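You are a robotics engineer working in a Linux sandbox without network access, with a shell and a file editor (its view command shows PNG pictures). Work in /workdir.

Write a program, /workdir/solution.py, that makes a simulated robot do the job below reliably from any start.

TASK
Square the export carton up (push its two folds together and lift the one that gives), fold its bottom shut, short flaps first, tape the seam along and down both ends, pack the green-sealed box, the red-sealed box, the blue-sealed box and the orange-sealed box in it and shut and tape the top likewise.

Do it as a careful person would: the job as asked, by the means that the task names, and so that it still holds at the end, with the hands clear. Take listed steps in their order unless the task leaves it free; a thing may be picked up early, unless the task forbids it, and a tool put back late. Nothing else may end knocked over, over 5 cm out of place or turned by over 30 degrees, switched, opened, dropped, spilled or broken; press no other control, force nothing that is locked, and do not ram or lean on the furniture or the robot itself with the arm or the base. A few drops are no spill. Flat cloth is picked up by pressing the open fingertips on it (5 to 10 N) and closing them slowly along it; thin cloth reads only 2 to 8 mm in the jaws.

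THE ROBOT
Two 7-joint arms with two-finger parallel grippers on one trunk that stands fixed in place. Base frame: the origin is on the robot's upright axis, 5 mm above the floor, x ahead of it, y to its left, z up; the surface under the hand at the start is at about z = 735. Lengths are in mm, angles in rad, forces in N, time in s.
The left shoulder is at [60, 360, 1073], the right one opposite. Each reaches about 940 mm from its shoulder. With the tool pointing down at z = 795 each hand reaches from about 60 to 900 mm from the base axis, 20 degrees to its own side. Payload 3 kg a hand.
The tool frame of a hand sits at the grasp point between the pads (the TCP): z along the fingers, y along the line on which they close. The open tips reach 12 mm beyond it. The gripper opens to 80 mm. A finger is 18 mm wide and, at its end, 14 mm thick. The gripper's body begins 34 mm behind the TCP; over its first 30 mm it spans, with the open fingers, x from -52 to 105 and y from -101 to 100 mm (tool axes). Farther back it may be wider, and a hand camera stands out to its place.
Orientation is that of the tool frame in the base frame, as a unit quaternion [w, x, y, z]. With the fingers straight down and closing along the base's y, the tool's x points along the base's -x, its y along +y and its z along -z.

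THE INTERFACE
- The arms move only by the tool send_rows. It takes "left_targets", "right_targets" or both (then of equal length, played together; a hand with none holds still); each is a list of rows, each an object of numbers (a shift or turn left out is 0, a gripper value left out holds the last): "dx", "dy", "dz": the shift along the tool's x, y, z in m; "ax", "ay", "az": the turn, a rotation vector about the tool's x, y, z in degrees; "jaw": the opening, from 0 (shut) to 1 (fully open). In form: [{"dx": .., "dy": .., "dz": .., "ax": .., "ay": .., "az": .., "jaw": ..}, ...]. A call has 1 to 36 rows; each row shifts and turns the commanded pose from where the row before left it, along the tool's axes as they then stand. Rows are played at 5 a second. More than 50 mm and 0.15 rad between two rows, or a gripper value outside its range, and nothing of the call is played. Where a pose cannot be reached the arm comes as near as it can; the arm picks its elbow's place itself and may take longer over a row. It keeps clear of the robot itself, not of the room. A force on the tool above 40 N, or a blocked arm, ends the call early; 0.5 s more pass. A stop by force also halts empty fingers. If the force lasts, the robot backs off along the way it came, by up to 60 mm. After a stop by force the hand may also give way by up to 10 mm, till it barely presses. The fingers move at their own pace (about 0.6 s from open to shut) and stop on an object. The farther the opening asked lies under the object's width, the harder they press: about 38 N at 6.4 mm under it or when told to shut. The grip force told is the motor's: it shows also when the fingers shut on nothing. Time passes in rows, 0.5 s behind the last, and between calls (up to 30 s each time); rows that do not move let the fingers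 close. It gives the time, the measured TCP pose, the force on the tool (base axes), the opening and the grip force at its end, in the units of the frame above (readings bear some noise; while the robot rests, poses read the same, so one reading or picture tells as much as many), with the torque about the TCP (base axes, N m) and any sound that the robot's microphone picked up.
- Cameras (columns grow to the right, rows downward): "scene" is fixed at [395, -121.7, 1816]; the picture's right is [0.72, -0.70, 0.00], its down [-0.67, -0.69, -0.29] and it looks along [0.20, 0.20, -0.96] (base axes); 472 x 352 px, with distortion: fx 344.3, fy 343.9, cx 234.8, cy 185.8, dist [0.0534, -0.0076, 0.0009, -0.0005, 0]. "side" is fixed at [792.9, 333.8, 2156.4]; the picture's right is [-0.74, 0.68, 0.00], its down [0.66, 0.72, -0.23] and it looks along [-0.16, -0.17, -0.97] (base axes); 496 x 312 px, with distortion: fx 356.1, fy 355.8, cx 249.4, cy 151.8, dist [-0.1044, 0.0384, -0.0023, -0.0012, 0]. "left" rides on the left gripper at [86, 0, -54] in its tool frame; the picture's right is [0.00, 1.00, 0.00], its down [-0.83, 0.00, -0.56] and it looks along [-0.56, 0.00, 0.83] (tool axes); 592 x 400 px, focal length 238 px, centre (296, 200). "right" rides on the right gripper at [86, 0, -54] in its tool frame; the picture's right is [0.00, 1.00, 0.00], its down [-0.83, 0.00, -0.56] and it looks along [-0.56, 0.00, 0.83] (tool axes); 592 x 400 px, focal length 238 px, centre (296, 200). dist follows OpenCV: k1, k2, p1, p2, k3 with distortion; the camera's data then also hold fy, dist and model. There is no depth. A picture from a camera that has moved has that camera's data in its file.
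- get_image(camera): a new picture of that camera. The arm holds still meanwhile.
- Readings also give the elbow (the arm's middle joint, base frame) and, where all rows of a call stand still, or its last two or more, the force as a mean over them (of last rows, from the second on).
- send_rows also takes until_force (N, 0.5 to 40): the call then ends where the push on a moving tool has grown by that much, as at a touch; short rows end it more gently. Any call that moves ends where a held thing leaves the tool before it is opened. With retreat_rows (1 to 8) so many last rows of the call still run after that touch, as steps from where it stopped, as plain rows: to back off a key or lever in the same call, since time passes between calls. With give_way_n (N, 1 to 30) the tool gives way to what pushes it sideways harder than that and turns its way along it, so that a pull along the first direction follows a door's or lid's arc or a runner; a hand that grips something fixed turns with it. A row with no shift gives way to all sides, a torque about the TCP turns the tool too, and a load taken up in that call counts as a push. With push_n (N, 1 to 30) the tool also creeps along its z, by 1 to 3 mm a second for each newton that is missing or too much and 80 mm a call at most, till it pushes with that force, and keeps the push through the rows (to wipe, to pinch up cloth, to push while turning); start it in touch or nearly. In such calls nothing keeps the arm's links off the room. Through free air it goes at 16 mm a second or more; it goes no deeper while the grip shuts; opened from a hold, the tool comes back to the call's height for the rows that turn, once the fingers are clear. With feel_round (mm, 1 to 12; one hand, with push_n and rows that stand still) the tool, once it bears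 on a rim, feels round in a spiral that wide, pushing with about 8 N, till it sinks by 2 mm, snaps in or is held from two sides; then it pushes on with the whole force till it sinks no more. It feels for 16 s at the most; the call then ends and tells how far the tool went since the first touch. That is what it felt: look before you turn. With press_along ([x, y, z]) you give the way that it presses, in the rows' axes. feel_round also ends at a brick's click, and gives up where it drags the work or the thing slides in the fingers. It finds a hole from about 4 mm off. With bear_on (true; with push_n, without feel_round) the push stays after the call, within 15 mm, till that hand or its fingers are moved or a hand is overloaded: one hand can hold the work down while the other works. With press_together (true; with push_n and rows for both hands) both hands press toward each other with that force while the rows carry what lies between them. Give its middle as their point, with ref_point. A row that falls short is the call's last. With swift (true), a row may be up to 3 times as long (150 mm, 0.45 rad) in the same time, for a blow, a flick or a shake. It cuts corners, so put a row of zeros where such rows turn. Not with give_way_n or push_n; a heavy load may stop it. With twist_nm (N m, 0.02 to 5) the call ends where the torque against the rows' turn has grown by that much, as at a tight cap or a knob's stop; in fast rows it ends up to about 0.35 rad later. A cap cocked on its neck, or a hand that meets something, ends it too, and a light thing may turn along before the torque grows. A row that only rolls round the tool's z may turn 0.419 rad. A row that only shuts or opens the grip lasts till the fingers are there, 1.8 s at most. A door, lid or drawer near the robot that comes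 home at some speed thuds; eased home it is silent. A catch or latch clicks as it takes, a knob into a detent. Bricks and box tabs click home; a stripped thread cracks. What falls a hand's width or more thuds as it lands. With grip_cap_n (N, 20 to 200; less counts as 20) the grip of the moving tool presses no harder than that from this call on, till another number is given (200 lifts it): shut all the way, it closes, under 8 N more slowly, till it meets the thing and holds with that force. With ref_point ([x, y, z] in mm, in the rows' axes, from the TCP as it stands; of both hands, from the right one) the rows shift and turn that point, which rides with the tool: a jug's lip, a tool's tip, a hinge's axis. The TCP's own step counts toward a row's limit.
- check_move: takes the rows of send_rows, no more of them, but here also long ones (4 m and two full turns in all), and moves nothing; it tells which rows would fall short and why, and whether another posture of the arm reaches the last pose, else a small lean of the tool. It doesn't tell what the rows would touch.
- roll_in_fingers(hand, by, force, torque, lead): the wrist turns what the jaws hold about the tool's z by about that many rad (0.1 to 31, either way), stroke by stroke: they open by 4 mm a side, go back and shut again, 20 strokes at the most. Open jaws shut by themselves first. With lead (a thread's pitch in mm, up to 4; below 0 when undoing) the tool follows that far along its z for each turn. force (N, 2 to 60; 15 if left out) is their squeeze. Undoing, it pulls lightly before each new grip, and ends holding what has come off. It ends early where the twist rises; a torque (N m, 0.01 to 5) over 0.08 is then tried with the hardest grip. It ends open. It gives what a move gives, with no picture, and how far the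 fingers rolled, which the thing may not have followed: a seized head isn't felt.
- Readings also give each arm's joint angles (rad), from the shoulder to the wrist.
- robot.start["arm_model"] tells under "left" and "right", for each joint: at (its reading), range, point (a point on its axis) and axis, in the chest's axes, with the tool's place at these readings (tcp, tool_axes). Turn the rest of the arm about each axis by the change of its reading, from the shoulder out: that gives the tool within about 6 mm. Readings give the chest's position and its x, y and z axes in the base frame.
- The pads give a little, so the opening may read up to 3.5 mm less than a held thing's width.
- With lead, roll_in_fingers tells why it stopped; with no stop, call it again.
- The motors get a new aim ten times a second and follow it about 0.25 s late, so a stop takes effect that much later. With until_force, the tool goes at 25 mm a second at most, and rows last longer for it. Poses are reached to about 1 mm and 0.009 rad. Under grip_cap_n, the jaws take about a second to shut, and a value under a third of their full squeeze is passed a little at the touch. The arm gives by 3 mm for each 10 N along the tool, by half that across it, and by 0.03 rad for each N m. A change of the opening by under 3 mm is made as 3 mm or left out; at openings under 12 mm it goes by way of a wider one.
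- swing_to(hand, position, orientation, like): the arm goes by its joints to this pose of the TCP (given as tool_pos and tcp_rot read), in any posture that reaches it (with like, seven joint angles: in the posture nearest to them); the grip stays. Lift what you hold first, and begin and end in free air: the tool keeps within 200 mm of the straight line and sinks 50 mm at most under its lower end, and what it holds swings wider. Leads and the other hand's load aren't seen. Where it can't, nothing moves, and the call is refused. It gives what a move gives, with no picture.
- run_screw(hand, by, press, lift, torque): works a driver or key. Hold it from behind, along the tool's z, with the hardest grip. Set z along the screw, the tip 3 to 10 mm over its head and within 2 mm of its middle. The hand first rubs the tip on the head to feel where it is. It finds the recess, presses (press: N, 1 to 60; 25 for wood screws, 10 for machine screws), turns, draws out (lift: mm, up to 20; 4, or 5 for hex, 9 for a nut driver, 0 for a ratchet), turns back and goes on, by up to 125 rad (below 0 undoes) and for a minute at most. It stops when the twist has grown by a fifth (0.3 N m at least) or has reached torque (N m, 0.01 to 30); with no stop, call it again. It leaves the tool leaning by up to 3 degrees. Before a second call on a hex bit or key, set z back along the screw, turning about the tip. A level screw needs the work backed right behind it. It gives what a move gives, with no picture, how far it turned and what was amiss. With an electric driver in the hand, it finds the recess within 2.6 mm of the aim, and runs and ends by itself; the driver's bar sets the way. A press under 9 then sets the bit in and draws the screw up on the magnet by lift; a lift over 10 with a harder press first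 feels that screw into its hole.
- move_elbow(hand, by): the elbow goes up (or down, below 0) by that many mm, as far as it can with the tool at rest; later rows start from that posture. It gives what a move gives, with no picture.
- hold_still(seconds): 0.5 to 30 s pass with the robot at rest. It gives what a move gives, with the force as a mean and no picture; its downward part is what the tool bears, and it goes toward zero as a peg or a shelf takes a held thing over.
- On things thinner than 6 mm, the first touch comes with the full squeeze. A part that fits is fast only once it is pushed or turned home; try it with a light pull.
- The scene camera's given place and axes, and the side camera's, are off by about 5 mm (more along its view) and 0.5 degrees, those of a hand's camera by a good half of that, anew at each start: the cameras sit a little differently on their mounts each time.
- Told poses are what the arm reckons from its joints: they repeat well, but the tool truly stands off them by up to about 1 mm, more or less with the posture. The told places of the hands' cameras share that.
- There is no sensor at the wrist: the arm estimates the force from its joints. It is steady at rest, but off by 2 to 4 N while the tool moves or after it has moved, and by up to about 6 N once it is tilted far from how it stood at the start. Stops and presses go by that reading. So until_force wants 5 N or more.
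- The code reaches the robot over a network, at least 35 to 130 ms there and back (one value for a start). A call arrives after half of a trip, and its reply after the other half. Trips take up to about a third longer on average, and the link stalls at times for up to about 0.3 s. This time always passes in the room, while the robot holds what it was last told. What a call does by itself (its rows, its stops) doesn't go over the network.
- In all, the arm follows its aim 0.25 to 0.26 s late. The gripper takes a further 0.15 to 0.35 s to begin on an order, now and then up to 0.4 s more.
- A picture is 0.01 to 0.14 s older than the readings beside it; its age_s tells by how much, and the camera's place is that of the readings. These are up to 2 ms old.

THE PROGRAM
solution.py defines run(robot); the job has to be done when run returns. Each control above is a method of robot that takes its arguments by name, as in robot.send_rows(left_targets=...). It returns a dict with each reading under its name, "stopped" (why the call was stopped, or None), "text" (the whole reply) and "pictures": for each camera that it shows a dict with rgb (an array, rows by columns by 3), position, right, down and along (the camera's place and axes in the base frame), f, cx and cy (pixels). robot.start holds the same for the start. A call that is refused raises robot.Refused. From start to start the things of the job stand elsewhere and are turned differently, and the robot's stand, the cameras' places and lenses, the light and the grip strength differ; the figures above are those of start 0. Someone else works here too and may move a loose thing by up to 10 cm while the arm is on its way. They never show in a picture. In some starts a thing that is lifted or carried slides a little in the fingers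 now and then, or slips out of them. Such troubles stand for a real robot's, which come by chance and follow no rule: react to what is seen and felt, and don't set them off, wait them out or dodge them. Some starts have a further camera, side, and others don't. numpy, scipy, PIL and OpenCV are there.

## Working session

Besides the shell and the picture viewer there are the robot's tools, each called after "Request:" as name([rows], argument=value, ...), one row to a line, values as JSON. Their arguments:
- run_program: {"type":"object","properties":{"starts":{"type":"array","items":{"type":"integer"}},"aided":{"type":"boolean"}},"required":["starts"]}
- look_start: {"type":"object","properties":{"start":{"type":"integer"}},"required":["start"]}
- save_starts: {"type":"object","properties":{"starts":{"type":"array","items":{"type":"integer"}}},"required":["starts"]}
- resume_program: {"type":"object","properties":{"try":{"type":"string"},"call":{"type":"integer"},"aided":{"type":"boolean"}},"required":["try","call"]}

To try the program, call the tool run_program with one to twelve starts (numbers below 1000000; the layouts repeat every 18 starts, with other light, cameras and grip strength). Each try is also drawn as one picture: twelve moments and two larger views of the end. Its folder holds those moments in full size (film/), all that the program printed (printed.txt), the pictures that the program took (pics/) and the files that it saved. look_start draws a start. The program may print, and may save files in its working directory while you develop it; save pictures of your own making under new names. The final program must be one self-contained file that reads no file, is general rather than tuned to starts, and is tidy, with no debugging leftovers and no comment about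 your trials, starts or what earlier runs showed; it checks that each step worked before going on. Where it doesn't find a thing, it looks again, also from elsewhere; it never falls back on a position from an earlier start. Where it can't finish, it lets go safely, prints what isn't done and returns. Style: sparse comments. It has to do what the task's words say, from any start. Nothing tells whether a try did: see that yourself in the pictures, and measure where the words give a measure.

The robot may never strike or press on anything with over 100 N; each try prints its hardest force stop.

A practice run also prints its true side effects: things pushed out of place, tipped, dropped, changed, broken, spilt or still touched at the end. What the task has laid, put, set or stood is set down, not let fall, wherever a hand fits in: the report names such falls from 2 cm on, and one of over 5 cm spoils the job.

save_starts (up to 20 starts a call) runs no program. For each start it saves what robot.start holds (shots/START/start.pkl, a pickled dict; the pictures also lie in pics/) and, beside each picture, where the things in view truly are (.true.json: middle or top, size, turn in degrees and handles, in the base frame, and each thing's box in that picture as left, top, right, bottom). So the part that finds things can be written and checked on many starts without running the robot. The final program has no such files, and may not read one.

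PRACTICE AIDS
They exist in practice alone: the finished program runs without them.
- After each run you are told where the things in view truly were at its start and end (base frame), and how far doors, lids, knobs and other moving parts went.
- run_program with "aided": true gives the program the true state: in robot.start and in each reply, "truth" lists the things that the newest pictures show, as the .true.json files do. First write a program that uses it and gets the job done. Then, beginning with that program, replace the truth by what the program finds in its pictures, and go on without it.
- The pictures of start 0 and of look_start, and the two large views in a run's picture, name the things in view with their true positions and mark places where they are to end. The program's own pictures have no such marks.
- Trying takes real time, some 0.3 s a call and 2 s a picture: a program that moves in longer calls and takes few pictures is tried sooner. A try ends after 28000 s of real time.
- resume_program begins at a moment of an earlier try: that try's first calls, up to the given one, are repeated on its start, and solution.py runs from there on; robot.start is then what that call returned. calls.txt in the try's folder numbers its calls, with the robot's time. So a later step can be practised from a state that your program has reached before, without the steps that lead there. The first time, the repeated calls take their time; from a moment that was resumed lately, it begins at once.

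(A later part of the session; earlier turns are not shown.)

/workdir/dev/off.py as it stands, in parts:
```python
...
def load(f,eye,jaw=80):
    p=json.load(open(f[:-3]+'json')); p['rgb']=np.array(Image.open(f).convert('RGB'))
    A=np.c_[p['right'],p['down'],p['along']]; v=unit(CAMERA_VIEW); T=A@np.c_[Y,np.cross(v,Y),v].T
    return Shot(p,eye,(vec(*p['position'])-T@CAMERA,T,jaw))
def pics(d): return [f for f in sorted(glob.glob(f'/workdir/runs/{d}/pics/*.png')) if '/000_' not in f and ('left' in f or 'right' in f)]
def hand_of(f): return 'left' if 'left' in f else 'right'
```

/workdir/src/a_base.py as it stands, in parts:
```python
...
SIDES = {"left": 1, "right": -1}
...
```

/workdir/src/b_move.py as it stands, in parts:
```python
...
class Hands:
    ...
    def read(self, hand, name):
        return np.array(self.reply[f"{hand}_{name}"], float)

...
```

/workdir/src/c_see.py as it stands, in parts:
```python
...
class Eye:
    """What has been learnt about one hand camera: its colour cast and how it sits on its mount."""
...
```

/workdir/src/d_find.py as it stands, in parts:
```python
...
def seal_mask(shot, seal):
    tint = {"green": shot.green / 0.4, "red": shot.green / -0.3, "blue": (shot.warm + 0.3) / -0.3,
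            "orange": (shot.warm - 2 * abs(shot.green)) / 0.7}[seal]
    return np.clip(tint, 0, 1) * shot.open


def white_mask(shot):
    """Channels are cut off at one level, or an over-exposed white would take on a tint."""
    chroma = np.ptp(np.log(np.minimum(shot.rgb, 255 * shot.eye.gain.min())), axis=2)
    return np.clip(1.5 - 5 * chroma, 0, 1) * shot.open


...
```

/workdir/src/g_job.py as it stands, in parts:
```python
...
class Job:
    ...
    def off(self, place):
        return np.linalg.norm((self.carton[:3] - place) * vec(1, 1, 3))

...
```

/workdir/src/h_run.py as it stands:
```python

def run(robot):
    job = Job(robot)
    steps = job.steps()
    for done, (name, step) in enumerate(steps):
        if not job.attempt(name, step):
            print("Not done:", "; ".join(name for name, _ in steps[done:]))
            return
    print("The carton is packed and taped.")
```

View /workdir/v/a.png

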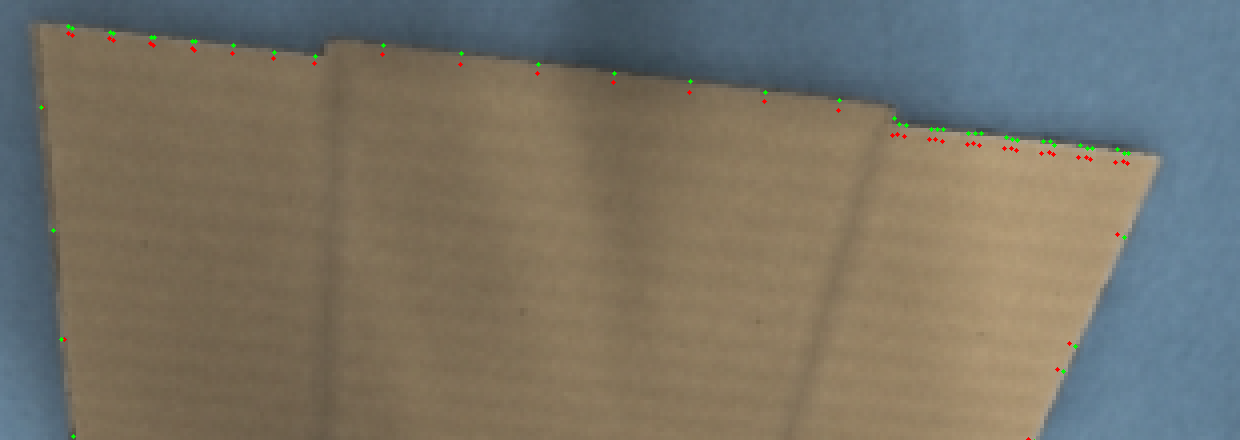

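```bash
cd /workdir && wc -l src/*.py && grep -n "def " src/g_job.py src/d_find.py src/c_see.py src/h_run.py && cat runs/134_start201/printed.txt runs/134_start206/printed.txt
```

```text
   87 src/a_base.py
  205 src/b_move.py
  166 src/c_see.py
  145 src/d_find.py
  123 src/e_poses.py
  177 src/f_room.py
  757 src/g_job.py
    9 src/h_run.py
  144 src/z_dev.py
 1813 total
src/g_job.py:3:def flap_folds(bottom=(0, 0), top=(0, 0)):
src/g_job.py:9:    def __init__(self, robot):
src/g_job.py:22:    def bench(self):
src/g_job.py:26:    def site(self):
src/g_job.py:30:    def rim(self):
src/g_job.py:33:    def move(self, **ways):
src/g_job.py:36:    def shots(self, *hands):
src/g_job.py:40:    def overview(self, *hands):
src/g_job.py:46:    def park_right(self):
src/g_job.py:49:    def stations(self):
src/g_job.py:53:    def measure_carton(self, shots):
src/g_job.py:57:        def fitted(guess):
src/g_job.py:73:    def see_carton(self, *hands):
src/g_job.py:81:    def track_carton(self, hand):
src/g_job.py:86:    def off(self, place):
src/g_job.py:90:    def close_in(go, see):
src/g_job.py:98:    def inspect(self):
src/g_job.py:101:    def squeeze(self):
src/g_job.py:104:    def feel_down(self, hand, depth, force=8):
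src/g_job.py:109:    def find_carton(self):
src/g_job.py:129:    def calibrate(self, shots, guess, spread):
src/g_job.py:138:    def see_gun(self, reach=130):
src/g_job.py:139:        def model(state):
src/g_job.py:150:    def over_gun(self):
src/g_job.py:153:    def find_gun(self):
src/g_job.py:160:    def view_from_above(self, hand, point):
src/g_job.py:166:    def spare(self, hand, poses):
src/g_job.py:169:    def find_boxes(self):
src/g_job.py:183:    def see_box(self, shots, seal, near, reach):
src/g_job.py:189:    def map_room(self):
src/g_job.py:198:    def press_on_carton(self, tips):
src/g_job.py:206:    def slide_flat(self, goal):
src/g_job.py:216:    def make_room(self):
src/g_job.py:228:    def open_carton(self):
src/g_job.py:234:        def hinged(corner, press):
src/g_job.py:240:        def tilted(corner, rise, jaw, press=1):
src/g_job.py:247:        def follow(pairs, **pace):
src/g_job.py:271:    def square_up(self):
src/g_job.py:283:        def diamond(corner):
src/g_job.py:298:    def stand_up(self):
src/g_job.py:328:    def set_folds(self, long, short):
src/g_job.py:331:    def folded(self):
src/g_job.py:334:    def check_flaps(self, what):
src/g_job.py:338:    def bring_to_work(self):
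src/g_job.py:351:    def spread_long_flaps(self):
src/g_job.py:363:    def fold_short_flaps(self):
src/g_job.py:379:    def fold_long_flaps(self):
src/g_job.py:405:    def roller(self, x, z, steep, y=0):
src/g_job.py:408:    def gun_aloft(self):
src/g_job.py:411:    def hover_over_gun(self, droop=0, height=100):
src/g_job.py:416:    def see_gun_slide(self):
src/g_job.py:422:    def reach_for_gun(self):
src/g_job.py:426:    def grip_gun(self, lie=FACE_UP):
src/g_job.py:435:    def take_gun(self):
src/g_job.py:441:    def check_gun(self):
src/g_job.py:445:    def put_gun_back(self):
src/g_job.py:458:    def see_fallen_gun(self):
src/g_job.py:473:    def drag_gun(self, lie, shift):
src/g_job.py:484:    def stand_gun_on_its_roll(self):
src/g_job.py:493:    def recover_gun(self):
src/g_job.py:517:    def roll(self, *track, step=3):
src/g_job.py:521:    def stick(self, place, inward):
src/g_job.py:532:    def tape_wall(self, start, depths, steep):
src/g_job.py:533:        def twist():
src/g_job.py:546:    def tape_seam(self, places, z, free):
src/g_job.py:555:    def draw_gun_off(self):
src/g_job.py:562:    def lay_tape(self):
src/g_job.py:566:        def holder(x, y, z):
src/g_job.py:592:    def tape(self):
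src/g_job.py:603:    def check_tape(self):
src/g_job.py:616:    def turn_over(self):
src/g_job.py:621:        def holds(middle, roll, gap):
src/g_job.py:642:    def plan_pick(self, seal):
src/g_job.py:669:    def pack(self, seal):
src/g_job.py:690:        def at(y, z):
src/g_job.py:710:    def is_packed(self, seal, *hands):
src/g_job.py:713:    def back_off(self):
src/g_job.py:732:    def attempt(self, name, step):
src/g_job.py:745:    def steps(self):
src/g_job.py:746:        def shut(end):
src/d_find.py:1:def gun_ring(radius, z):
src/d_find.py:5:def gun_faces():
src/d_find.py:12:def slot_depth(shots, state):
src/d_find.py:21:def seal_mask(shot, seal):
src/d_find.py:27:def white_mask(shot):
src/d_find.py:33:def find_box(shot, seal, near, reach):
src/d_find.py:40:    def best(places, turn):
src/d_find.py:58:def fit_box(shot, top, turn):
src/d_find.py:61:    def model(state):
src/d_find.py:70:def tape_tint(shot, site, points):
src/d_find.py:77:def carton_model(lie, table):
src/d_find.py:79:    def model(state):
src/d_find.py:90:def fallen(points, lie):
src/d_find.py:96:def gun_overlap(shot, site, lie):
src/d_find.py:112:def gun_likeness(shots, site, lie):
src/d_find.py:117:def find_fallen_gun(shots, near, table):
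src/d_find.py:119:    def handle(lie):
src/d_find.py:131:def slid_gun(points, droop, slide):
src/d_find.py:136:def find_gun_slide(shot, place):
src/c_see.py:9:    def __init__(self):
src/c_see.py:17:    def __init__(self, picture, eye, hand):
src/c_see.py:38:    def pixels(self, points, mount=None):
src/c_see.py:44:    def at(self, image, points):
src/c_see.py:47:    def leave_out(self, faces):
src/c_see.py:51:def sample(image, pixels):
src/c_see.py:55:def block(low, high):
src/c_see.py:60:def carton_faces(corner, flaps):
src/c_see.py:80:def rim_points(faces):
src/c_see.py:86:def outline(shot, faces):
src/c_see.py:103:def search(shots, colour, model, guess, reach, turns, step=12):
src/c_see.py:123:def find_edges(shot, colour, faces, reach):
src/c_see.py:136:def fit(shots, colour, model, guess, spread, eyes=()):
src/c_see.py:146:    def misses(values, edges):
src/h_run.py:2:def run(robot):
Trying to tape the bottom: stopped in row 6 (left hand): the held thing left the tool; the commanded pose is now the measured one
Trying to pack the orange-sealed box: stopped in row 6 (right hand): the held thing left the tool; the commanded pose is now the measured one
The carton is packed and taped.
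Trying to find the carton: the views of the flat carton disagree
Trying to find the carton: the views of the flat carton disagree
Trying to find the carton: the views of the flat carton disagree
Trying to find the carton: the views of the flat carton disagree
Trying to find the carton: the views of the flat carton disagree
Trying to find the carton: the views of the flat carton disagree
Not done: find the carton; find the tape gun; find the boxes; choose a place to work; square the carton up; stand it bottom up; spread the long bottom flaps; fold the short bottom flaps; fold the long bottom flaps; tape the bottom; turn the carton over; spread the long top flaps; pack the green-sealed box; pack the red-sealed box; pack the blue-sealed box; pack the orange-sealed box; fold the short top flaps; fold the long top flaps; tape the top
```

```bash
cd /workdir && cat src/h_run.py && cat dev/t14.py dev/off.py
```

```text
def run(robot):
    job = Job(robot)
    steps = job.steps()
    for done, (name, step) in enumerate(steps):
        if not job.attempt(name, step):
            print("Not done:", "; ".join(name for name, _ in steps[done:]))
            return
    print("The carton is packed and taped.")
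exec(open('/workdir/dev/off.py').read())
def go(d,draw=False):
    eyes={h:Eye() for h in SIDES}; shots=[load(f,eyes[hand_of(f)]) for f in pics(d)[:6]]
    model=carton_model('flat',738); spread=np.r_[30,30,10,0,10,np.zeros(8)]
    g=search(shots[:2],'brown',model,np.r_[580,130,0,2.1,0,np.zeros(8)],340,range(-220,-40,6)); s,m=fit(shots[:2],'brown',model,g,spread)
    s[2]=max(s[2]-vec(0,180),key=lambda t:slot_depth(shots[:2],vec(*s[:2],t,738+s[4])))
    s2,m2=fit(shots,'brown',model,s,spread,list(eyes.values()))
    for e,mt in zip(eyes.values(),s2[13:].reshape(2,6)): e.mount=mt
    per=[];ims=[];w=[]
    for x in shots:
        k,n,f,c=find_edges(x,'brown',model(s2[:13]),5); ms=((x.pixels(rim_points(model(s2[:13]))[k])-f)*n).sum(1); per.append(f'{(abs(ms)<1.5).sum()}/{len(ms)}/{c}')
        w.append(np.median(x.at(x.warm,Site(*s2[:3],748).world(grid(range(-150,151,30),range(-130,131,30),(0,))))))
        im=np.uint8(np.dstack([x.masks['brown']*255]*3)*(.4+.6*x.open[...,None])).copy()
        for p in x.pixels(rim_points(model(s2[:13]))[outline(x,model(s2[:13]))[0]&~k]): cv2.circle(im,tuple(np.int32(p).tolist()),2,(0,0,255),-1)
        ims.append(im)
    print(d,f'{m:.2f} {m2:.2f}',vec(*w),*per*draw)
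    if draw: print(s2[:5],s2[13:],[e.gain for e in eyes.values()]); cv2.imwrite('/workdir/v/a.png',cv2.resize(np.vstack([np.hstack(ims[:3]),np.hstack(ims[3:])]),None,fx=.6,fy=.6))
    return m2
if __name__=='__main__': go(sys.argv[1],True)
import glob,json,pickle,time,sys,re
from PIL import Image
exec(''.join(open(f).read() for f in sorted(glob.glob('/workdir/src/[a-y]_*.py'))))
np.set_printoptions(precision=2,suppress=True,linewidth=200)
def load(f,eye,jaw=80):
    p=json.load(open(f[:-3]+'json')); p['rgb']=np.array(Image.open(f).convert('RGB'))
    A=np.c_[p['right'],p['down'],p['along']]; v=unit(CAMERA_VIEW); T=A@np.c_[Y,np.cross(v,Y),v].T
    return Shot(p,eye,(vec(*p['position'])-T@CAMERA,T,jaw))
def pics(d): return [f for f in sorted(glob.glob(f'/workdir/runs/{d}/pics/*.png')) if '/000_' not in f and ('left' in f or 'right' in f)]
def hand_of(f): return 'left' if 'left' in f else 'right'
```

```bash
cd /workdir && cat src/c_see.py && sed -n 1,90p src/d_find.py
```

```text
# ---------------------------------------------------------------- seeing

COLOUR_BLEED = 0.8


class Eye:
    """What has been learnt about one hand camera: its colour cast and how it sits on its mount."""

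    def __init__(self):
        self.gain = None
        self.mount = np.zeros(6)


class Shot:
    """A hand camera's picture, white-balanced on the blue table."""

    def __init__(self, picture, eye, hand):
        self.eye = eye
        self.place = vec(*picture["position"])
        self.axes = np.c_[picture["right"], picture["down"], picture["along"]]
        self.focal, self.middle = picture["f"], vec(picture["cx"], picture["cy"]) - 0.5
        rgb = cv2.GaussianBlur(np.asarray(picture["rgb"], np.float32), (0, 0), 0.7) + 8
        if eye.gain is None:
            ratio = rgb[..., 0] / rgb[..., 2]
            table = np.median(rgb[ratio < np.percentile(ratio, 40)], axis=0)
            eye.gain = np.float32(vec(0.85, 1.0, 1.14) * table[1] / table)
        self.rgb = rgb * eye.gain
        red, green, blue = np.log(self.rgb).transpose(2, 0, 1)
        self.warm, self.green, self.light = red - blue, green - (red + blue) / 2, green
        self.masks = {"brown": np.clip((self.warm + 0.3) / 0.7, 0, 1), "red": np.clip(self.green / -0.33, 0, 1)}
        self.open = np.zeros(rgb.shape[:2], np.float32)
        self.open[2:-14, 2:-2] = 1
        position, turn, jaw = hand
        finger = np.r_[grid((-12, 11), (-3, 17), (-8, 13)), grid((-14, 14), (2, 31), (-36,))] + Y * jaw / 2
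        for side in (1, -1):
            self.leave_out(position + finger * vec(1, side, 1) @ turn.T)

    def pixels(self, points, mount=None):
        mount = self.eye.mount if mount is None else mount
        seen = (points - self.place) @ self.axes - mount[:3]
        seen = seen @ Rotation.from_rotvec(np.radians(mount[3:])).as_matrix()
        return seen[..., :2] / np.maximum(seen[..., 2:], 1) * self.focal + self.middle

    def at(self, image, points):
        return sample(image, self.pixels(points))

    def leave_out(self, faces):
        cv2.fillConvexPoly(self.open, cv2.convexHull(np.int32(self.pixels(faces.reshape(-1, 3)))), 0)


def sample(image, pixels):
    return ndimage.map_coordinates(image, [pixels[..., 1], pixels[..., 0]], order=1)


def block(low, high):
    corners = grid(*zip(low, high))
    return corners[[[0, 1, 3, 2], [4, 5, 7, 6], [0, 1, 5, 4], [2, 3, 7, 6], [0, 2, 6, 4], [1, 3, 7, 5]]]


def carton_faces(corner, flaps):
    """Both faces of all panels; x along the long walls, y to the top. Flaps: bottom, then top; long first."""
    slant = WIDTH * vec(cos(corner), 0, sin(corner))
    folds = np.array([0 * X, LENGTH * X, LENGTH * X + slant, slant]) - (LENGTH * X + slant) / 2
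    faces = []
    for i in range(4):
        a, b = folds[i], folds[(i + 1) % 4]
        along = unit(b - a)
        out = vec(along[2], 0, -along[0])
        a, b = a + out * BOARD / 2, b + out * BOARD / 2
        hinge = HEIGHT / 2 - BOARD * (i % 2)
        panels = [(a - Y * hinge, b - Y * hinge, 2 * hinge * Y, out)]
        for end, fold in ((-Y, flaps[i]), (Y, flaps[4 + i])):
            panels.append((a + end * hinge + along * BOARD, b + end * hinge - along * BOARD,
                           FLAP * (end * cos(fold) - out * sin(fold)), out * cos(fold) + end * sin(fold)))
        for p, q, span, normal in panels:
            faces += [np.array([p, q, q + span, p + span]) + normal * BOARD * half for half in (0.5, -0.5)]
    return np.array(faces)


def rim_points(faces):
    steps = np.linspace(0.08, 0.92, 7)[:, None]
    edges = np.roll(faces, -1, axis=1) - faces
    return faces[:, :, None] + edges[:, :, None] * steps


def outline(shot, faces):
    """Which rim points of the faces lie on their silhouette, and the outward normals there."""
    points = rim_points(faces)
    rays = faces - shot.place - shot.axes @ shot.eye.mount[:3]
    planes = np.cross(rays, np.roll(rays, -1, axis=1))
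    planes *= -np.sign(np.einsum("fek,fk->fe", planes, rays.mean(axis=1)))[..., None]
    planes /= np.linalg.norm(planes, axis=-1, keepdims=True) + 1e-9
    sight = points - (faces - rays)[0, 0]
    keep = sight @ shot.axes[:, 2] > 20
    for aside in (0.001, 0.016):
        beside = sight / np.linalg.norm(sight, axis=-1, keepdims=True) + planes[:, :, None] * aside
        keep[keep] = ~(np.einsum("nk,fek->nfe", beside[keep], planes) < 0).all(axis=-1).any(axis=-1)
    normals = (planes @ shot.axes)[..., :2]
    normals /= np.linalg.norm(normals, axis=-1, keepdims=True) + 1e-9
    return keep, np.broadcast_to(normals[:, :, None], points.shape[:3] + (2,))[keep]


def search(shots, colour, model, guess, reach, turns, step=12):
    """The shift and turn of the guess (x, y, heading, ...) whose silhouette best frames the colour."""
    steps = np.arange(-(reach // step), reach // step + 1) * step
    shifts = grid(steps, steps, (0,))
    masks = [cv2.GaussianBlur(np.float32(shot.masks[colour] > 0.7) * shot.open, (0, 0), 3) for shot in shots]
    found = []
    for turn in turns:
        state = vec(*guess)
        state[2] += turn
        faces, score = model(state), 0
        for shot, mask in zip(shots, masks):
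            keep, normals = outline(shot, faces)
            pixels = shot.pixels(rim_points(faces)[keep][::2] + shifts[:, None])
            inside, outside = (sample(mask, pixels + normals[::2] * by) for by in (-4, 6))
            score = score + (inside - outside).mean(axis=1)
        state[:2] += shifts[score.argmax(), :2]
        found.append((score.max(), state))
    return max(found, key=lambda entry: entry[0])[1]


def find_edges(shot, colour, faces, reach):
    keep, normals = outline(shot, faces)
    pixels = shot.pixels(rim_points(faces)[keep])
    offsets = np.arange(-reach - 3, reach + 3.1, 0.25)
    profile = sample(shot.masks[colour], pixels[:, None] + normals[:, None] * offsets[:, None])
    drop = (profile[:, 8:-16] - profile[:, 16:-8]) * (profile[:, :-24] > 0.7) * (profile[:, 24:] < 0.62)
    edges = pixels + normals * (offsets[12 + drop.argmax(axis=1), None] - COLOUR_BLEED)
    visible = sample(shot.open, pixels) > 0.99
    good = visible & (drop.max(axis=1) > 0.15) & (sample(shot.open, edges + 2 * normals) > 0.99)
    keep[keep] = good
    return keep, normals[good], edges[good], visible.sum()


def fit(shots, colour, model, guess, spread, eyes=()):
    """Lay the model's silhouette on the colour's edges. Gives its state and the share of it that matches.

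    The mounts of the given eyes are fitted along with it and returned behind the state.
    """
    count = len(guess)
    prior = np.r_[guess, np.zeros(6 * len(eyes))]
    spread = np.r_[spread, [2, 2, 3, 0.25, 0.25, 0.25] * len(eyes)]
    state, free = prior.copy(), np.flatnonzero(spread)

    def misses(values, edges):
        points = rim_points(model(values[:count]))
        mounts = dict(zip(eyes, values[count:].reshape(-1, 6)))
        return np.concatenate([((shot.pixels(points[keep], mounts.get(shot.eye)) - found) * normals).sum(axis=1)
                               for shot, (keep, normals, found, _) in zip(shots, edges)])

    for reach in (14, 10, 7, 5, 5, 5):
        edges = [find_edges(shot, colour, model(state[:count]), reach) for shot in shots]
        miss = misses(state, edges)
        if len(miss) < 12:
            return state, 0.0
        slopes = np.array([misses(state + np.eye(len(state))[i] * 0.02, edges) - miss for i in free]).T / 0.02
        change = np.zeros(len(free))
        for scale in np.geomspace(reach / 2, reach / 7, 4):
            weighted = slopes.T * 0.5 / (1 + ((miss + slopes @ change) / scale) ** 2)
            change = -np.linalg.solve(weighted @ slopes + np.diag(spread[free] ** -2.0),
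                                      weighted @ miss + (state - prior)[free] / spread[free] ** 2)
        state[free] += change
    return state, (abs(misses(state, edges)) < 1.5).sum() / sum(entry[3] for entry in edges)


def gun_ring(radius, z):
    return np.array([GUN_HUB * FLAT + vec(radius * cos(a), radius * sin(a), z) for a in range(0, 360, 30)])


def gun_faces():
    """The red parts of the tape gun: the hub of the roll and the handle."""
    ring = gun_ring(35.7, GUN_HUB[2])
    hub = [ring[[i, i + 1, 10 - i, 11 - i]] for i in range(5)]
    return np.concatenate([hub] + [block((x, -26.5, 14), (x + 31, -8.7, 44)) for x in np.arange(-149.5, -30, 31)])


def slot_depth(shots, state):
    """How dark the slots are that a flat carton in this state would show."""
    lines = grid(np.arange(-12, 13) + (WIDTH - LENGTH) / 2, np.r_[-140:-84:5, 85:141:5], (11,))
    lines = (lines @ rot(Z, state[2]).T + state[[0, 1, 3]]).reshape(25, 2, -1, 3)
    across = np.array([shot.at(shot.light, lines).mean(axis=2) for shot in shots])
    brown = np.array([shot.at(shot.masks["brown"] * shot.open, lines).mean(axis=(0, 2)) for shot in shots])
    return ((np.minimum(across[:, :-10], across[:, 10:]) - across[:, 5:-5]).max(axis=1) * (brown > 0.8)).sum()


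def seal_mask(shot, seal):
    tint = {"green": shot.green / 0.4, "red": shot.green / -0.3, "blue": (shot.warm + 0.3) / -0.3,
            "orange": (shot.warm - 2 * abs(shot.green)) / 0.7}[seal]
    return np.clip(tint, 0, 1) * shot.open


def white_mask(shot):
    """Channels are cut off at one level, or an over-exposed white would take on a tint."""
    chroma = np.ptp(np.log(np.minimum(shot.rgb, 255 * shot.eye.gain.min())), axis=2)
    return np.clip(1.5 - 5 * chroma, 0, 1) * shot.open


def find_box(shot, seal, near, reach):
    """Middle of the box's top, its heading and how well it matches (0 to 1)."""
    spots = grid(np.arange(-77.5, 78, 5), np.arange(-17.5, 18, 5), (0,))
    top, middle = abs(spots[:, 1]) < 12, abs(spots[:, 0]) < 25
    spots[:, 1] *= 1.25
    tint, white = seal_mask(shot, seal), white_mask(shot)

    def best(places, turn):
        end = rot(Z, turn) @ X * 55
        promise = shot.at(tint, places) * shot.at(white, places + end) * shot.at(white, places - end)
        places = places[np.argsort(-promise)[:150]]
        pixels = shot.pixels(places[:, None] + spots @ rot(Z, turn).T)
        ends, sides = pixels[:, top & ~middle], pixels[:, ~top & ~middle]
        contrast = sample(shot.light, ends).mean(axis=1) - sample(shot.light, sides).mean(axis=1)
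        score = (sample(tint, pixels[:, top & middle]).mean(axis=1) * sample(white, ends).mean(axis=1)
                 * np.tanh(np.maximum(contrast + 0.1, 0) * 2))
        return score.max(), tuple(places[score.argmax()]), turn

    coarse, fine = np.arange(-reach, reach + 1, 6), np.arange(-5, 6, 2)
    around = near + grid(coarse, coarse, (0,))
    _, place, turn = max(best(around, turn) for turn in range(0, 180, 10))
    score, place, turn = max(best(place + grid(fine, fine, (0,)), turn + step) for step in fine)
    return vec(*place), turn, score


def fit_box(shot, top, turn):
    ends = np.array([block((23 * side, -12.5, 0), (82.5 * side, 12.5, 0))[4] for side in (1, -1)])

    def model(state):
        return Site(*state, top[2]).world(ends)

    guess, palest = vec(*top[:2], turn), shot.rgb.min(axis=2)
    shot.masks["white"] = np.clip(2 * palest / shot.at(palest, model(guess).mean(axis=1)).mean() - 1, 0, 1)
    state = fit([shot], "white", model, guess, (4, 4, 3))[0]
    return vec(*state[:2], top[2]), state[2]


def tape_tint(shot, site, points):
    """How much warmer in colour a strip through these points is than the board on both sides of it."""
    across = grid((0,), (-16, -12, -8, 8, 12, 16), (0,))
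    on, beside = (shot.at(shot.warm, site.world(points[:, None] + across * spread)) for spread in (1, 4))
    return (on - beside).mean(axis=1)


def carton_model(lie, table):
    """State: x, y, heading, corner angle, height error and the eight flaps' folds."""
    def model(state):
        corner = state[3]
        axes, height = {"flat": (np.eye(3), BOARD + WIDTH / 2 * sin(corner)),
                        "lying": (rot(Y, corner - 180), BOARD + LENGTH / 2 * sin(corner)),
                        "over": (rot(X, -90), RIM_OVER - HEIGHT / 2),
                        "upright": (rot(X, 90), RIM_UPRIGHT - HEIGHT / 2)}[lie]
        return Site(*state[:3], table + height + state[4]).world(carton_faces(corner, state[5:]) @ axes.T)

    return model


def fallen(points, lie):
```

```bash
cd /workdir && sed -n 1,197p src/g_job.py && sed -n 636,757p src/g_job.py
```

```text
# ---------------------------------------------------------------- the job

def flap_folds(bottom=(0, 0), top=(0, 0)):
    """Folds of all flaps from those of each end's long and short ones."""
    return vec(*bottom, *bottom, *top, *top)


class Job:
    def __init__(self, robot):
        self.hands = Hands(robot)
        self.eyes = {hand: Eye() for hand in SIDES}
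        self.table = 738.0
        self.tries, self.failures = 0, (Trouble, robot.Refused)
        self.lie, self.carton, self.folds, self.slant_error = "flat", None, flap_folds(), {}
        self.gun, self.gun_home, self.gun_tried, self.boxes = None, None, np.zeros(3), {}
        self.gun_seat, self.gun_slide = np.zeros((2, 2))
        self.gun_taken, self.tape_laid = False, False
        self.survey, self.room, self.work = [], None, None
        self.bearings = itertools.cycle((120, 40, 170, 80, 0))

    @property
    def bench(self):
        return Site(z=self.table)

    @property
    def site(self):
        return Site(*self.carton[:3], self.table)

    @property
    def rim(self):
        return RIM_UPRIGHT if self.lie == "upright" else RIM_OVER

    def move(self, **ways):
        return self.hands.move(self.site, **ways)

    def shots(self, *hands):
        return [Shot(self.hands.robot.get_image(camera=hand)["pictures"][hand], self.eyes[hand],
                     self.hands.pose(hand) + (self.hands.jaw(hand),)) for hand in hands or SIDES]

    def overview(self, *hands):
        """Go to where the cameras see the whole table; to another such place at each new try."""
        shift = (vec(0, 0, 0), vec(-60, 50, -30), vec(40, -60, -20))[self.tries % 3]
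        goals = {hand: (vec(505, 100 + 200 * SIDES[hand], 400) + shift, leaning(-X, -14), 80) for hand in hands or SIDES}
        self.hands.travel(self.bench, 370, **goals)

    def park_right(self):
        self.hands.travel(self.bench, 370, right=(vec(520, -360, 370), leaning(-X, 0), 80))

    def stations(self):
        self.hands.travel(self.site, self.rim + 130,
                          **both(lambda side: station(rot(Z, 15 * (self.tries % 2)) @ Y * side, self.rim)))

    def measure_carton(self, shots):
        model, flat = carton_model(self.lie, self.table), self.lie == "flat"
        guesses = [np.r_[self.carton[:4], 0, self.folds]] + [self.carton] * (not self.folded())

        def fitted(guess):
            square = abs(wrap(guess[5:], 90)) < 5
            return fit(shots, "brown", model, guess, np.r_[20, 20, 8, 4, 0, np.where(square, 0 if flat else 2.5, 10)])

        if flat:
            guesses += [np.r_[self.carton[:3], corner, 0, self.folds] for corner in (15, 30, 45)]
        reach, turns = (260, range(-84, 85, 6)) if flat or self.tries else (130, range(-36, 37, 6))
        searched = (search(shots, "brown", model, guess, reach, turns, 10) for guess in guesses)
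        state, match = self.carton, 0
        for found in map(fitted, itertools.chain(guesses, searched)):
            state, match = found if found[1] > match + 0.06 else (state, match)
            if match > 0.7:
                break
        require(match > (0.6 if flat else 0.3), f"the carton does not look as it should (match {match:.2f})")
        return state

    def see_carton(self, *hands):
        """Measure the carton afresh and tell how far it has moved."""
        state = self.measure_carton(self.shots(*hands))
        moved = self.off(state[:3])
        if not hands or moved > 12:
            self.carton = state
        return moved

    def track_carton(self, hand):
        """Follow the carton from one slanting view, less the error that this view showed at first."""
        seen = self.measure_carton(self.shots(hand))[:3]
        self.carton[:3] = seen - self.slant_error.setdefault(hand, (seen - self.carton[:3]) * (self.off(seen) < 13))

    def off(self, place):
        return np.linalg.norm((self.carton[:3] - place) * vec(1, 1, 3))

    @staticmethod
    def close_in(go, see):
        """Approach a thing until it is still where it was last seen."""
        for _ in range(4):
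            go()
            if see() < 15:
                return
        raise Trouble("a thing keeps moving")

    def inspect(self):
        self.close_in(self.stations, self.see_carton)

    def squeeze(self):
        return (self.hands.read("left", "force") - self.hands.read("right", "force")) @ self.site.axes / 2

    def feel_down(self, hand, depth, force=8):
        return self.hands.move(**{hand: raised(self.hands.aim[hand], -depth)}, step=2, until_force=force)

    # finding the things

    def find_carton(self):
        self.overview()
        shots, model = self.shots(), carton_model("flat", self.table)
        spread = np.r_[30, 30, 10, 0, 10, np.zeros(8)]
        guess = search(shots, "brown", model, np.r_[580, 130, 0, 2.1, 0, self.folds], 340, range(-220, -40, 6))
        state, match = fit(shots, "brown", model, guess, spread)
        require(match > 0.35, "no flat carton is in view")
        state[2] = max(state[2] - vec(0, 180), key=lambda turn: slot_depth(shots, vec(*state[:2], turn, self.table + state[4])))
        middle = (vec(*state[:2], 0) + vec(520, 80, 0)) / 2
        for bearing, aside, lean in ((130, 70, -8), (70, 10, 0)):
            self.hands.move(self.bench, **both(
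                lambda side: viewing(middle + side * aside * Y, rot(Z, side * bearing) @ X, lean, 400)))
            shots += self.shots()
        state = self.calibrate(shots, state, spread)
        self.carton, self.survey = state, shots
        self.press_on_carton({"left": (TIP * Z, leaning(rot(Z, 150 - state[2]) @ X, 0), 0)})
        self.table = self.hands.pose("left")[0][2] - TIP - FLAT_TOP
        self.overview("left")
        self.calibrate(shots, state, spread * (np.arange(13) < 3))

    def calibrate(self, shots, guess, spread):
        eyes = list(self.eyes.values())
        state, match = fit(shots, "brown", carton_model("flat", self.table), guess, spread, eyes)
        require(match > 0.85, "the views of the flat carton disagree")
        for eye, mount in zip(eyes, state[13:].reshape(2, 6)):
            eye.mount = mount
        self.table += state[4]
        return np.r_[state[:4], 0, self.folds]

    def see_gun(self, reach=130):
        def model(state):
            return Site(*state, self.table).world(gun_faces())

        shots = self.shots("left")
        guess = vec(660, 490, 0) if self.gun is None else self.gun
        state = fit(shots, "red", model, search(shots, "red", model, guess, reach, range(-48, 49, 8), 8), (9, 9, 5))[0]
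        require(gun_likeness(shots, Site(*state, self.table), FACE_UP) > 0.6, "the tape gun is not in view")
        self.gun = state
        self.survey += shots
        return np.linalg.norm((state - guess) * vec(1, 1, 3))

    def over_gun(self):
        self.hands.travel(self.bench, 330, left=viewing(vec(*self.gun[:2], 30) - 35 * Y, rot(Z, 55) @ X, -20, 290))

    def find_gun(self):
        self.hands.travel(self.bench, 370, left=viewing(vec(620 + 60 * (self.tries % 3), 370, 0), -X, -8, 500))
        self.see_gun(280)
        self.close_in(self.over_gun, self.see_gun)
        self.gun_home = self.gun
        self.overview("left")

    def view_from_above(self, hand, point):
        out = unit((self.hands.models[hand].points[0] - point) * FLAT)
        views = [viewing(self.bench.local(point), out, lean, 290 + 30 * (self.tries % 4)) for lean in range(-15, 31, 5)]
        view = max(views, key=lambda pose: min(self.spare(hand, [self.bench.pose(pose)]), 10))
        self.hands.travel(self.bench, 330, **{hand: view})

    def spare(self, hand, poses):
        return min(self.hands.models[hand].posture(pose)[1] for pose in poses)

    def find_boxes(self):
        self.overview("right")
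        shot = self.shots("right")[0]
        found = [find_box(shot, seal, vec(650, -150, self.table + BOX_TOP), 350) for seal in SEALS]
        tops = [top for top, _, score in found if score > 0.3]
        require(tops, "no sealed box is in view")
        near = np.median(tops, axis=0)
        self.view_from_above("right", near)
        shots = self.shots("right")
        for seal in SEALS:
            self.see_box(shots, seal, near, 260)
        self.survey += shots
        self.overview("right")

    def see_box(self, shots, seal, near, reach):
        top, turn, score = find_box(shots[0], seal, near, reach)
        require(score > 0.35, f"the {seal}-sealed box is not in view")
        self.boxes[seal] = fit_box(shots[0], top, turn)
        return np.linalg.norm(top - near)

    def map_room(self):
        tops, turns = zip(*self.boxes.values())
        stand = Site(*np.mean(tops, axis=0)[:2], turns[1], self.table)
        self.room = Room(self.survey, self.table, carton_model("flat", self.table)(self.carton),
                         Site(*self.gun, self.table), stand)
        self.work = work_place(self.room, self.hands.models)

    # squaring the carton up

        self.move(**holds(low, 180, 15), step=4)
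        self.move(**both(lambda side: [squeezing(side, low + 60 * Z, 180, 20), squeezing(side, air, 180, 50)]), step=20)
        for hand, side in SIDES.items():
            hands.swing(hand, self.site.pose(station(side * Y, self.rim + 30)))
        self.inspect()

    def plan_pick(self, seal):
        """The hand and its poses at the box, lifting it and over the carton.

        It leans and grips off the middle only as far as its reach and the carton's flaps demand.
        """
        top, turn = self.boxes[seal]
        edges, plans = rim_points(carton_model(self.lie, self.table)(np.r_[self.carton[:5], self.folds])).reshape(-1, 1, 3), []
        for hand, end, (lean, offset) in itertools.product(("right", "left"), (0, 180),
                                                           ((0, 10), (0, 32), (8, 15), (16, 20), (24, 24))):
            out, depth = rot(Z, turn + end) @ X, max(0, 8 - lean / 2)
            grasp = top - offset * out - depth * Z, leaning(out, -lean)
            clear = grasp[0] + 145 * Z - 2 * lean * out
            reach = (clear - self.hands.models[hand].points[0]) * FLAT
            aloft = clear + 105 * Z - unit(reach) * max(0, np.linalg.norm(reach) - 680 - 2 * lean)
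            way = [grasp, raised(grasp, 45), (clear, grasp[1]), (aloft, grasp[1])]
            forearm = abs(self.site.local(self.hands.models[hand].forearm(grasp)))
            gap = np.linalg.norm(np.maximum(forearm - (LENGTH / 2, WIDTH / 2, RIM_OVER), 0), axis=1).min() - 45
            balls = hand_balls([raised(grasp, up) for up in (0, 20, 40)])
            to_flaps = (np.linalg.norm(edges - balls[:, :3], axis=2) - balls[:, 3]).min()
            for out in (-X, X):
                inside = (lean / 2 - 4 - offset) * out + (BOX_TOP + 4 - depth) * Z, leaning(out, -lean)
                spare = self.spare(hand, way + [self.site.pose(raised(inside, up)) for up in (0, 246)])
                worth = min(spare, gap / 2 - 4, 12) + min(to_flaps, 15) / 4
                worth -= lean / 6 + offset / 20 + 3 * (hand == "left") + out[0] / 4
                plans.append((worth, hand, way, inside))
        return max(plans, key=lambda plan: plan[0])[1:]

    def pack(self, seal):
        hands, count = self.hands, SEALS.index(seal)
        if self.tries:
            self.inspect()
            if self.is_packed(seal):
                return
        hand = self.plan_pick(seal)[0]
        other = "left" if hand == "right" else "right"
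        hands.travel(self.site, 340, **{other: viewing(100 * Z, rot(Z, 20 * SIDES[other]) @ Y * SIDES[other], 20, 520)})
        self.close_in(lambda: self.view_from_above(hand, self.boxes[seal][0]),
                      lambda: self.see_box(self.shots(hand), seal, self.boxes[seal][0], 130))
        chosen, way, inside = self.plan_pick(seal)
        require(chosen == hand, "the box now lies better for the other hand")
        hands.swing(hand, way[3])
        hands.move(**{hand: [way[2] + (46,), way[1]]}, step=15)
        hands.move(**{hand: way[0]}, step=8)
        require(21 < hands.grip(hand, 20) < 28, f"the {seal}-sealed box is not in the fingers")
        hands.move(**{hand: way[1]}, step=8)
        hands.move(**{hand: way[2:]}, step=20)
        self.track_carton(other)

        def at(y, z):
            return inside[0] + vec(0, y, z), inside[1]

        # Each box first shoves those before it to the wall, then backs off to leave the fingers room.
        shove = min(60 - 25 * count, 35)
        final = shove - 21
        self.move(**{hand: at(-52, 246)}, step=25)
        for entry in (-52, -58):
            self.move(**{hand: at(entry, 140)}, step=20)
            if not self.feel_down(hand, 26, 10):
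                break
        else:
            raise Trouble("there is no gap for the box")
        self.move(**{hand: [at(-48, 70), at(-44, 40)]}, step=10)
        self.move(**{hand: [at(-36, 22), at(shove, 22), at(final, 22)]}, step=5)
        self.feel_down(hand, 23, 12)
        hands.release(hand, 29)
        self.move(**{hand: [at(final, 40), at(0, 170)]}, step=15)
        require(self.is_packed(seal, hand), f"the {seal}-sealed box is not in the carton")

    def is_packed(self, seal, *hands):
        return any(find_box(shot, seal, self.site.world((BOX_TOP + 4) * Z), 70)[2] > 0.2 for shot in self.shots(*hands))

    def back_off(self):
        """Set down what is held and take both hands up."""
        hands = self.hands
        if self.gun_taken and "left" in hands.loaded:
            with contextlib.suppress(*self.failures):
                if hands.jaw("left") > 15:
                    self.draw_gun_off()
                    self.park_right()
                    self.put_gun_back()
            if self.gun_taken:
                self.gun = hands.pose("left")[0] * FLAT
        for hand in list(hands.loaded):
            hands.loaded.discard(hand)
            hands.move(**{hand: hands.aim[hand] + (0,)})
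            if hands.jaw(hand) > 2:
                self.feel_down(hand, hands.aim[hand][0][2] - self.table - 25)
            hands.release(hand, hands.jaw(hand) + 20)
        hands.rise(self.table + 340, step=15)

    def attempt(self, name, step):
        for self.tries in range(6):
            try:
                step()
                return True
            except self.failures as trouble:
                print(f"Trying to {name}: {trouble}")
            for _ in range(3):
                with contextlib.suppress(*self.failures):
                    self.back_off()
                    break
        return False

    def steps(self):
        def shut(end):
            return [(f"fold the short {end} flaps", self.fold_short_flaps),
                    (f"fold the long {end} flaps", self.fold_long_flaps), (f"tape the {end}", self.tape)]

        return [("find the carton", self.find_carton), ("find the tape gun", self.find_gun),
                ("find the boxes", self.find_boxes), ("choose a place to work", self.map_room),
                ("square the carton up", self.square_up), ("stand it bottom up", self.stand_up),
                ("spread the long bottom flaps", self.spread_long_flaps), *shut("bottom"),
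                ("turn the carton over", self.turn_over), ("spread the long top flaps", self.spread_long_flaps),
                *[(f"pack the {seal}-sealed box", functools.partial(self.pack, seal)) for seal in SEALS], *shut("top")]
```

```bash
cd /workdir && grep -n "get_image\|left the tool" runs/134_start201/calls.txt | tail -40; ls runs/134_start201/pics | grep png | tail -32 | tr '\n' ' '; ls runs/134_start201
```

```text
332:332 658.8 s get_image
333:333 658.9 s get_image
340:340 668.6 s get_image
347:347 683.3 s get_image
356:356 705.9 s get_image
362:362 713.1 s get_image
369:369 727.5 s get_image
378:378 751.8 s get_image
384:384 758.9 s get_image
391:391 773.5 s get_image
400:400 796.6 s get_image
406:406 803.1 s get_image
418:418 828.5 s get_image
419:419 828.6 s get_image
420:420 828.7 s get_image
421:421 828.9 s get_image
425:425 832.4 s get_image
426:426 832.5 s get_image
429:429 839.1 s get_image
430:430 839.2 s get_image
437:437 882.8 s get_image
438:438 882.9 s get_image
442:442 885.4 s get_image
443:443 885.5 s get_image
456:456 946.0 s get_image
457:457 946.1 s get_image
461:461 949.1 s get_image
462:462 949.2 s get_image
466:466 953.4 s get_image
469:469 957.2 s get_image
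473:473 963.1 s get_image
477:477 968.4 s get_image
479:479 970.8 s get_image
482:482 976.4 s get_image
531:531 1069.3 s get_image
536:536 1080.4 s get_image
542:542 1089.2 s get_image
543:543 1089.3 s get_image
547:547 1096.6 s get_image
548:548 1096.7 s get_image
430_right.png 437_left.png 447_right.png 453_right.png 466_left.png 467_right.png 468_left.png 469_right.png 473_left.png 474_right.png 477_left.png 478_right.png 486_left.png 487_right.png 491_left.png 492_right.png 506_left.png 507_right.png 511_left.png 512_right.png 516_left.png 519_right.png 523_left.png 527_left.png 529_left.png 532_left.png 583_left.png 588_left.png 594_left.png 595_right.png 599_left.png 600_right.png calls.txt
film
film.png
pics
printed.txt
solution.py
```

```bash
cd /workdir && cat > dev/t16.py <<'EOF'
exec(open('/workdir/dev/off.py').read())
d='134_start201'
P=pics(d); eyes={h:Eye() for h in SIDES}
for f in P[:2]: load(f,eyes[hand_of(f)])
ims=[]
for n in ('468_left','469_right'):
    f=f'/workdir/runs/{d}/pics/{n}.png'; s=load(f,eyes[hand_of(f)])
    ims.append(np.hstack([cv2.imread(f),np.uint8(np.dstack([white_mask(s),white_mask(s),seal_mask(s,'orange')])*255)]))
cv2.imwrite('/workdir/v/a.png',np.vstack(ims))
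EOF
python3 dev/t16.py
```

```text
(no output)
```

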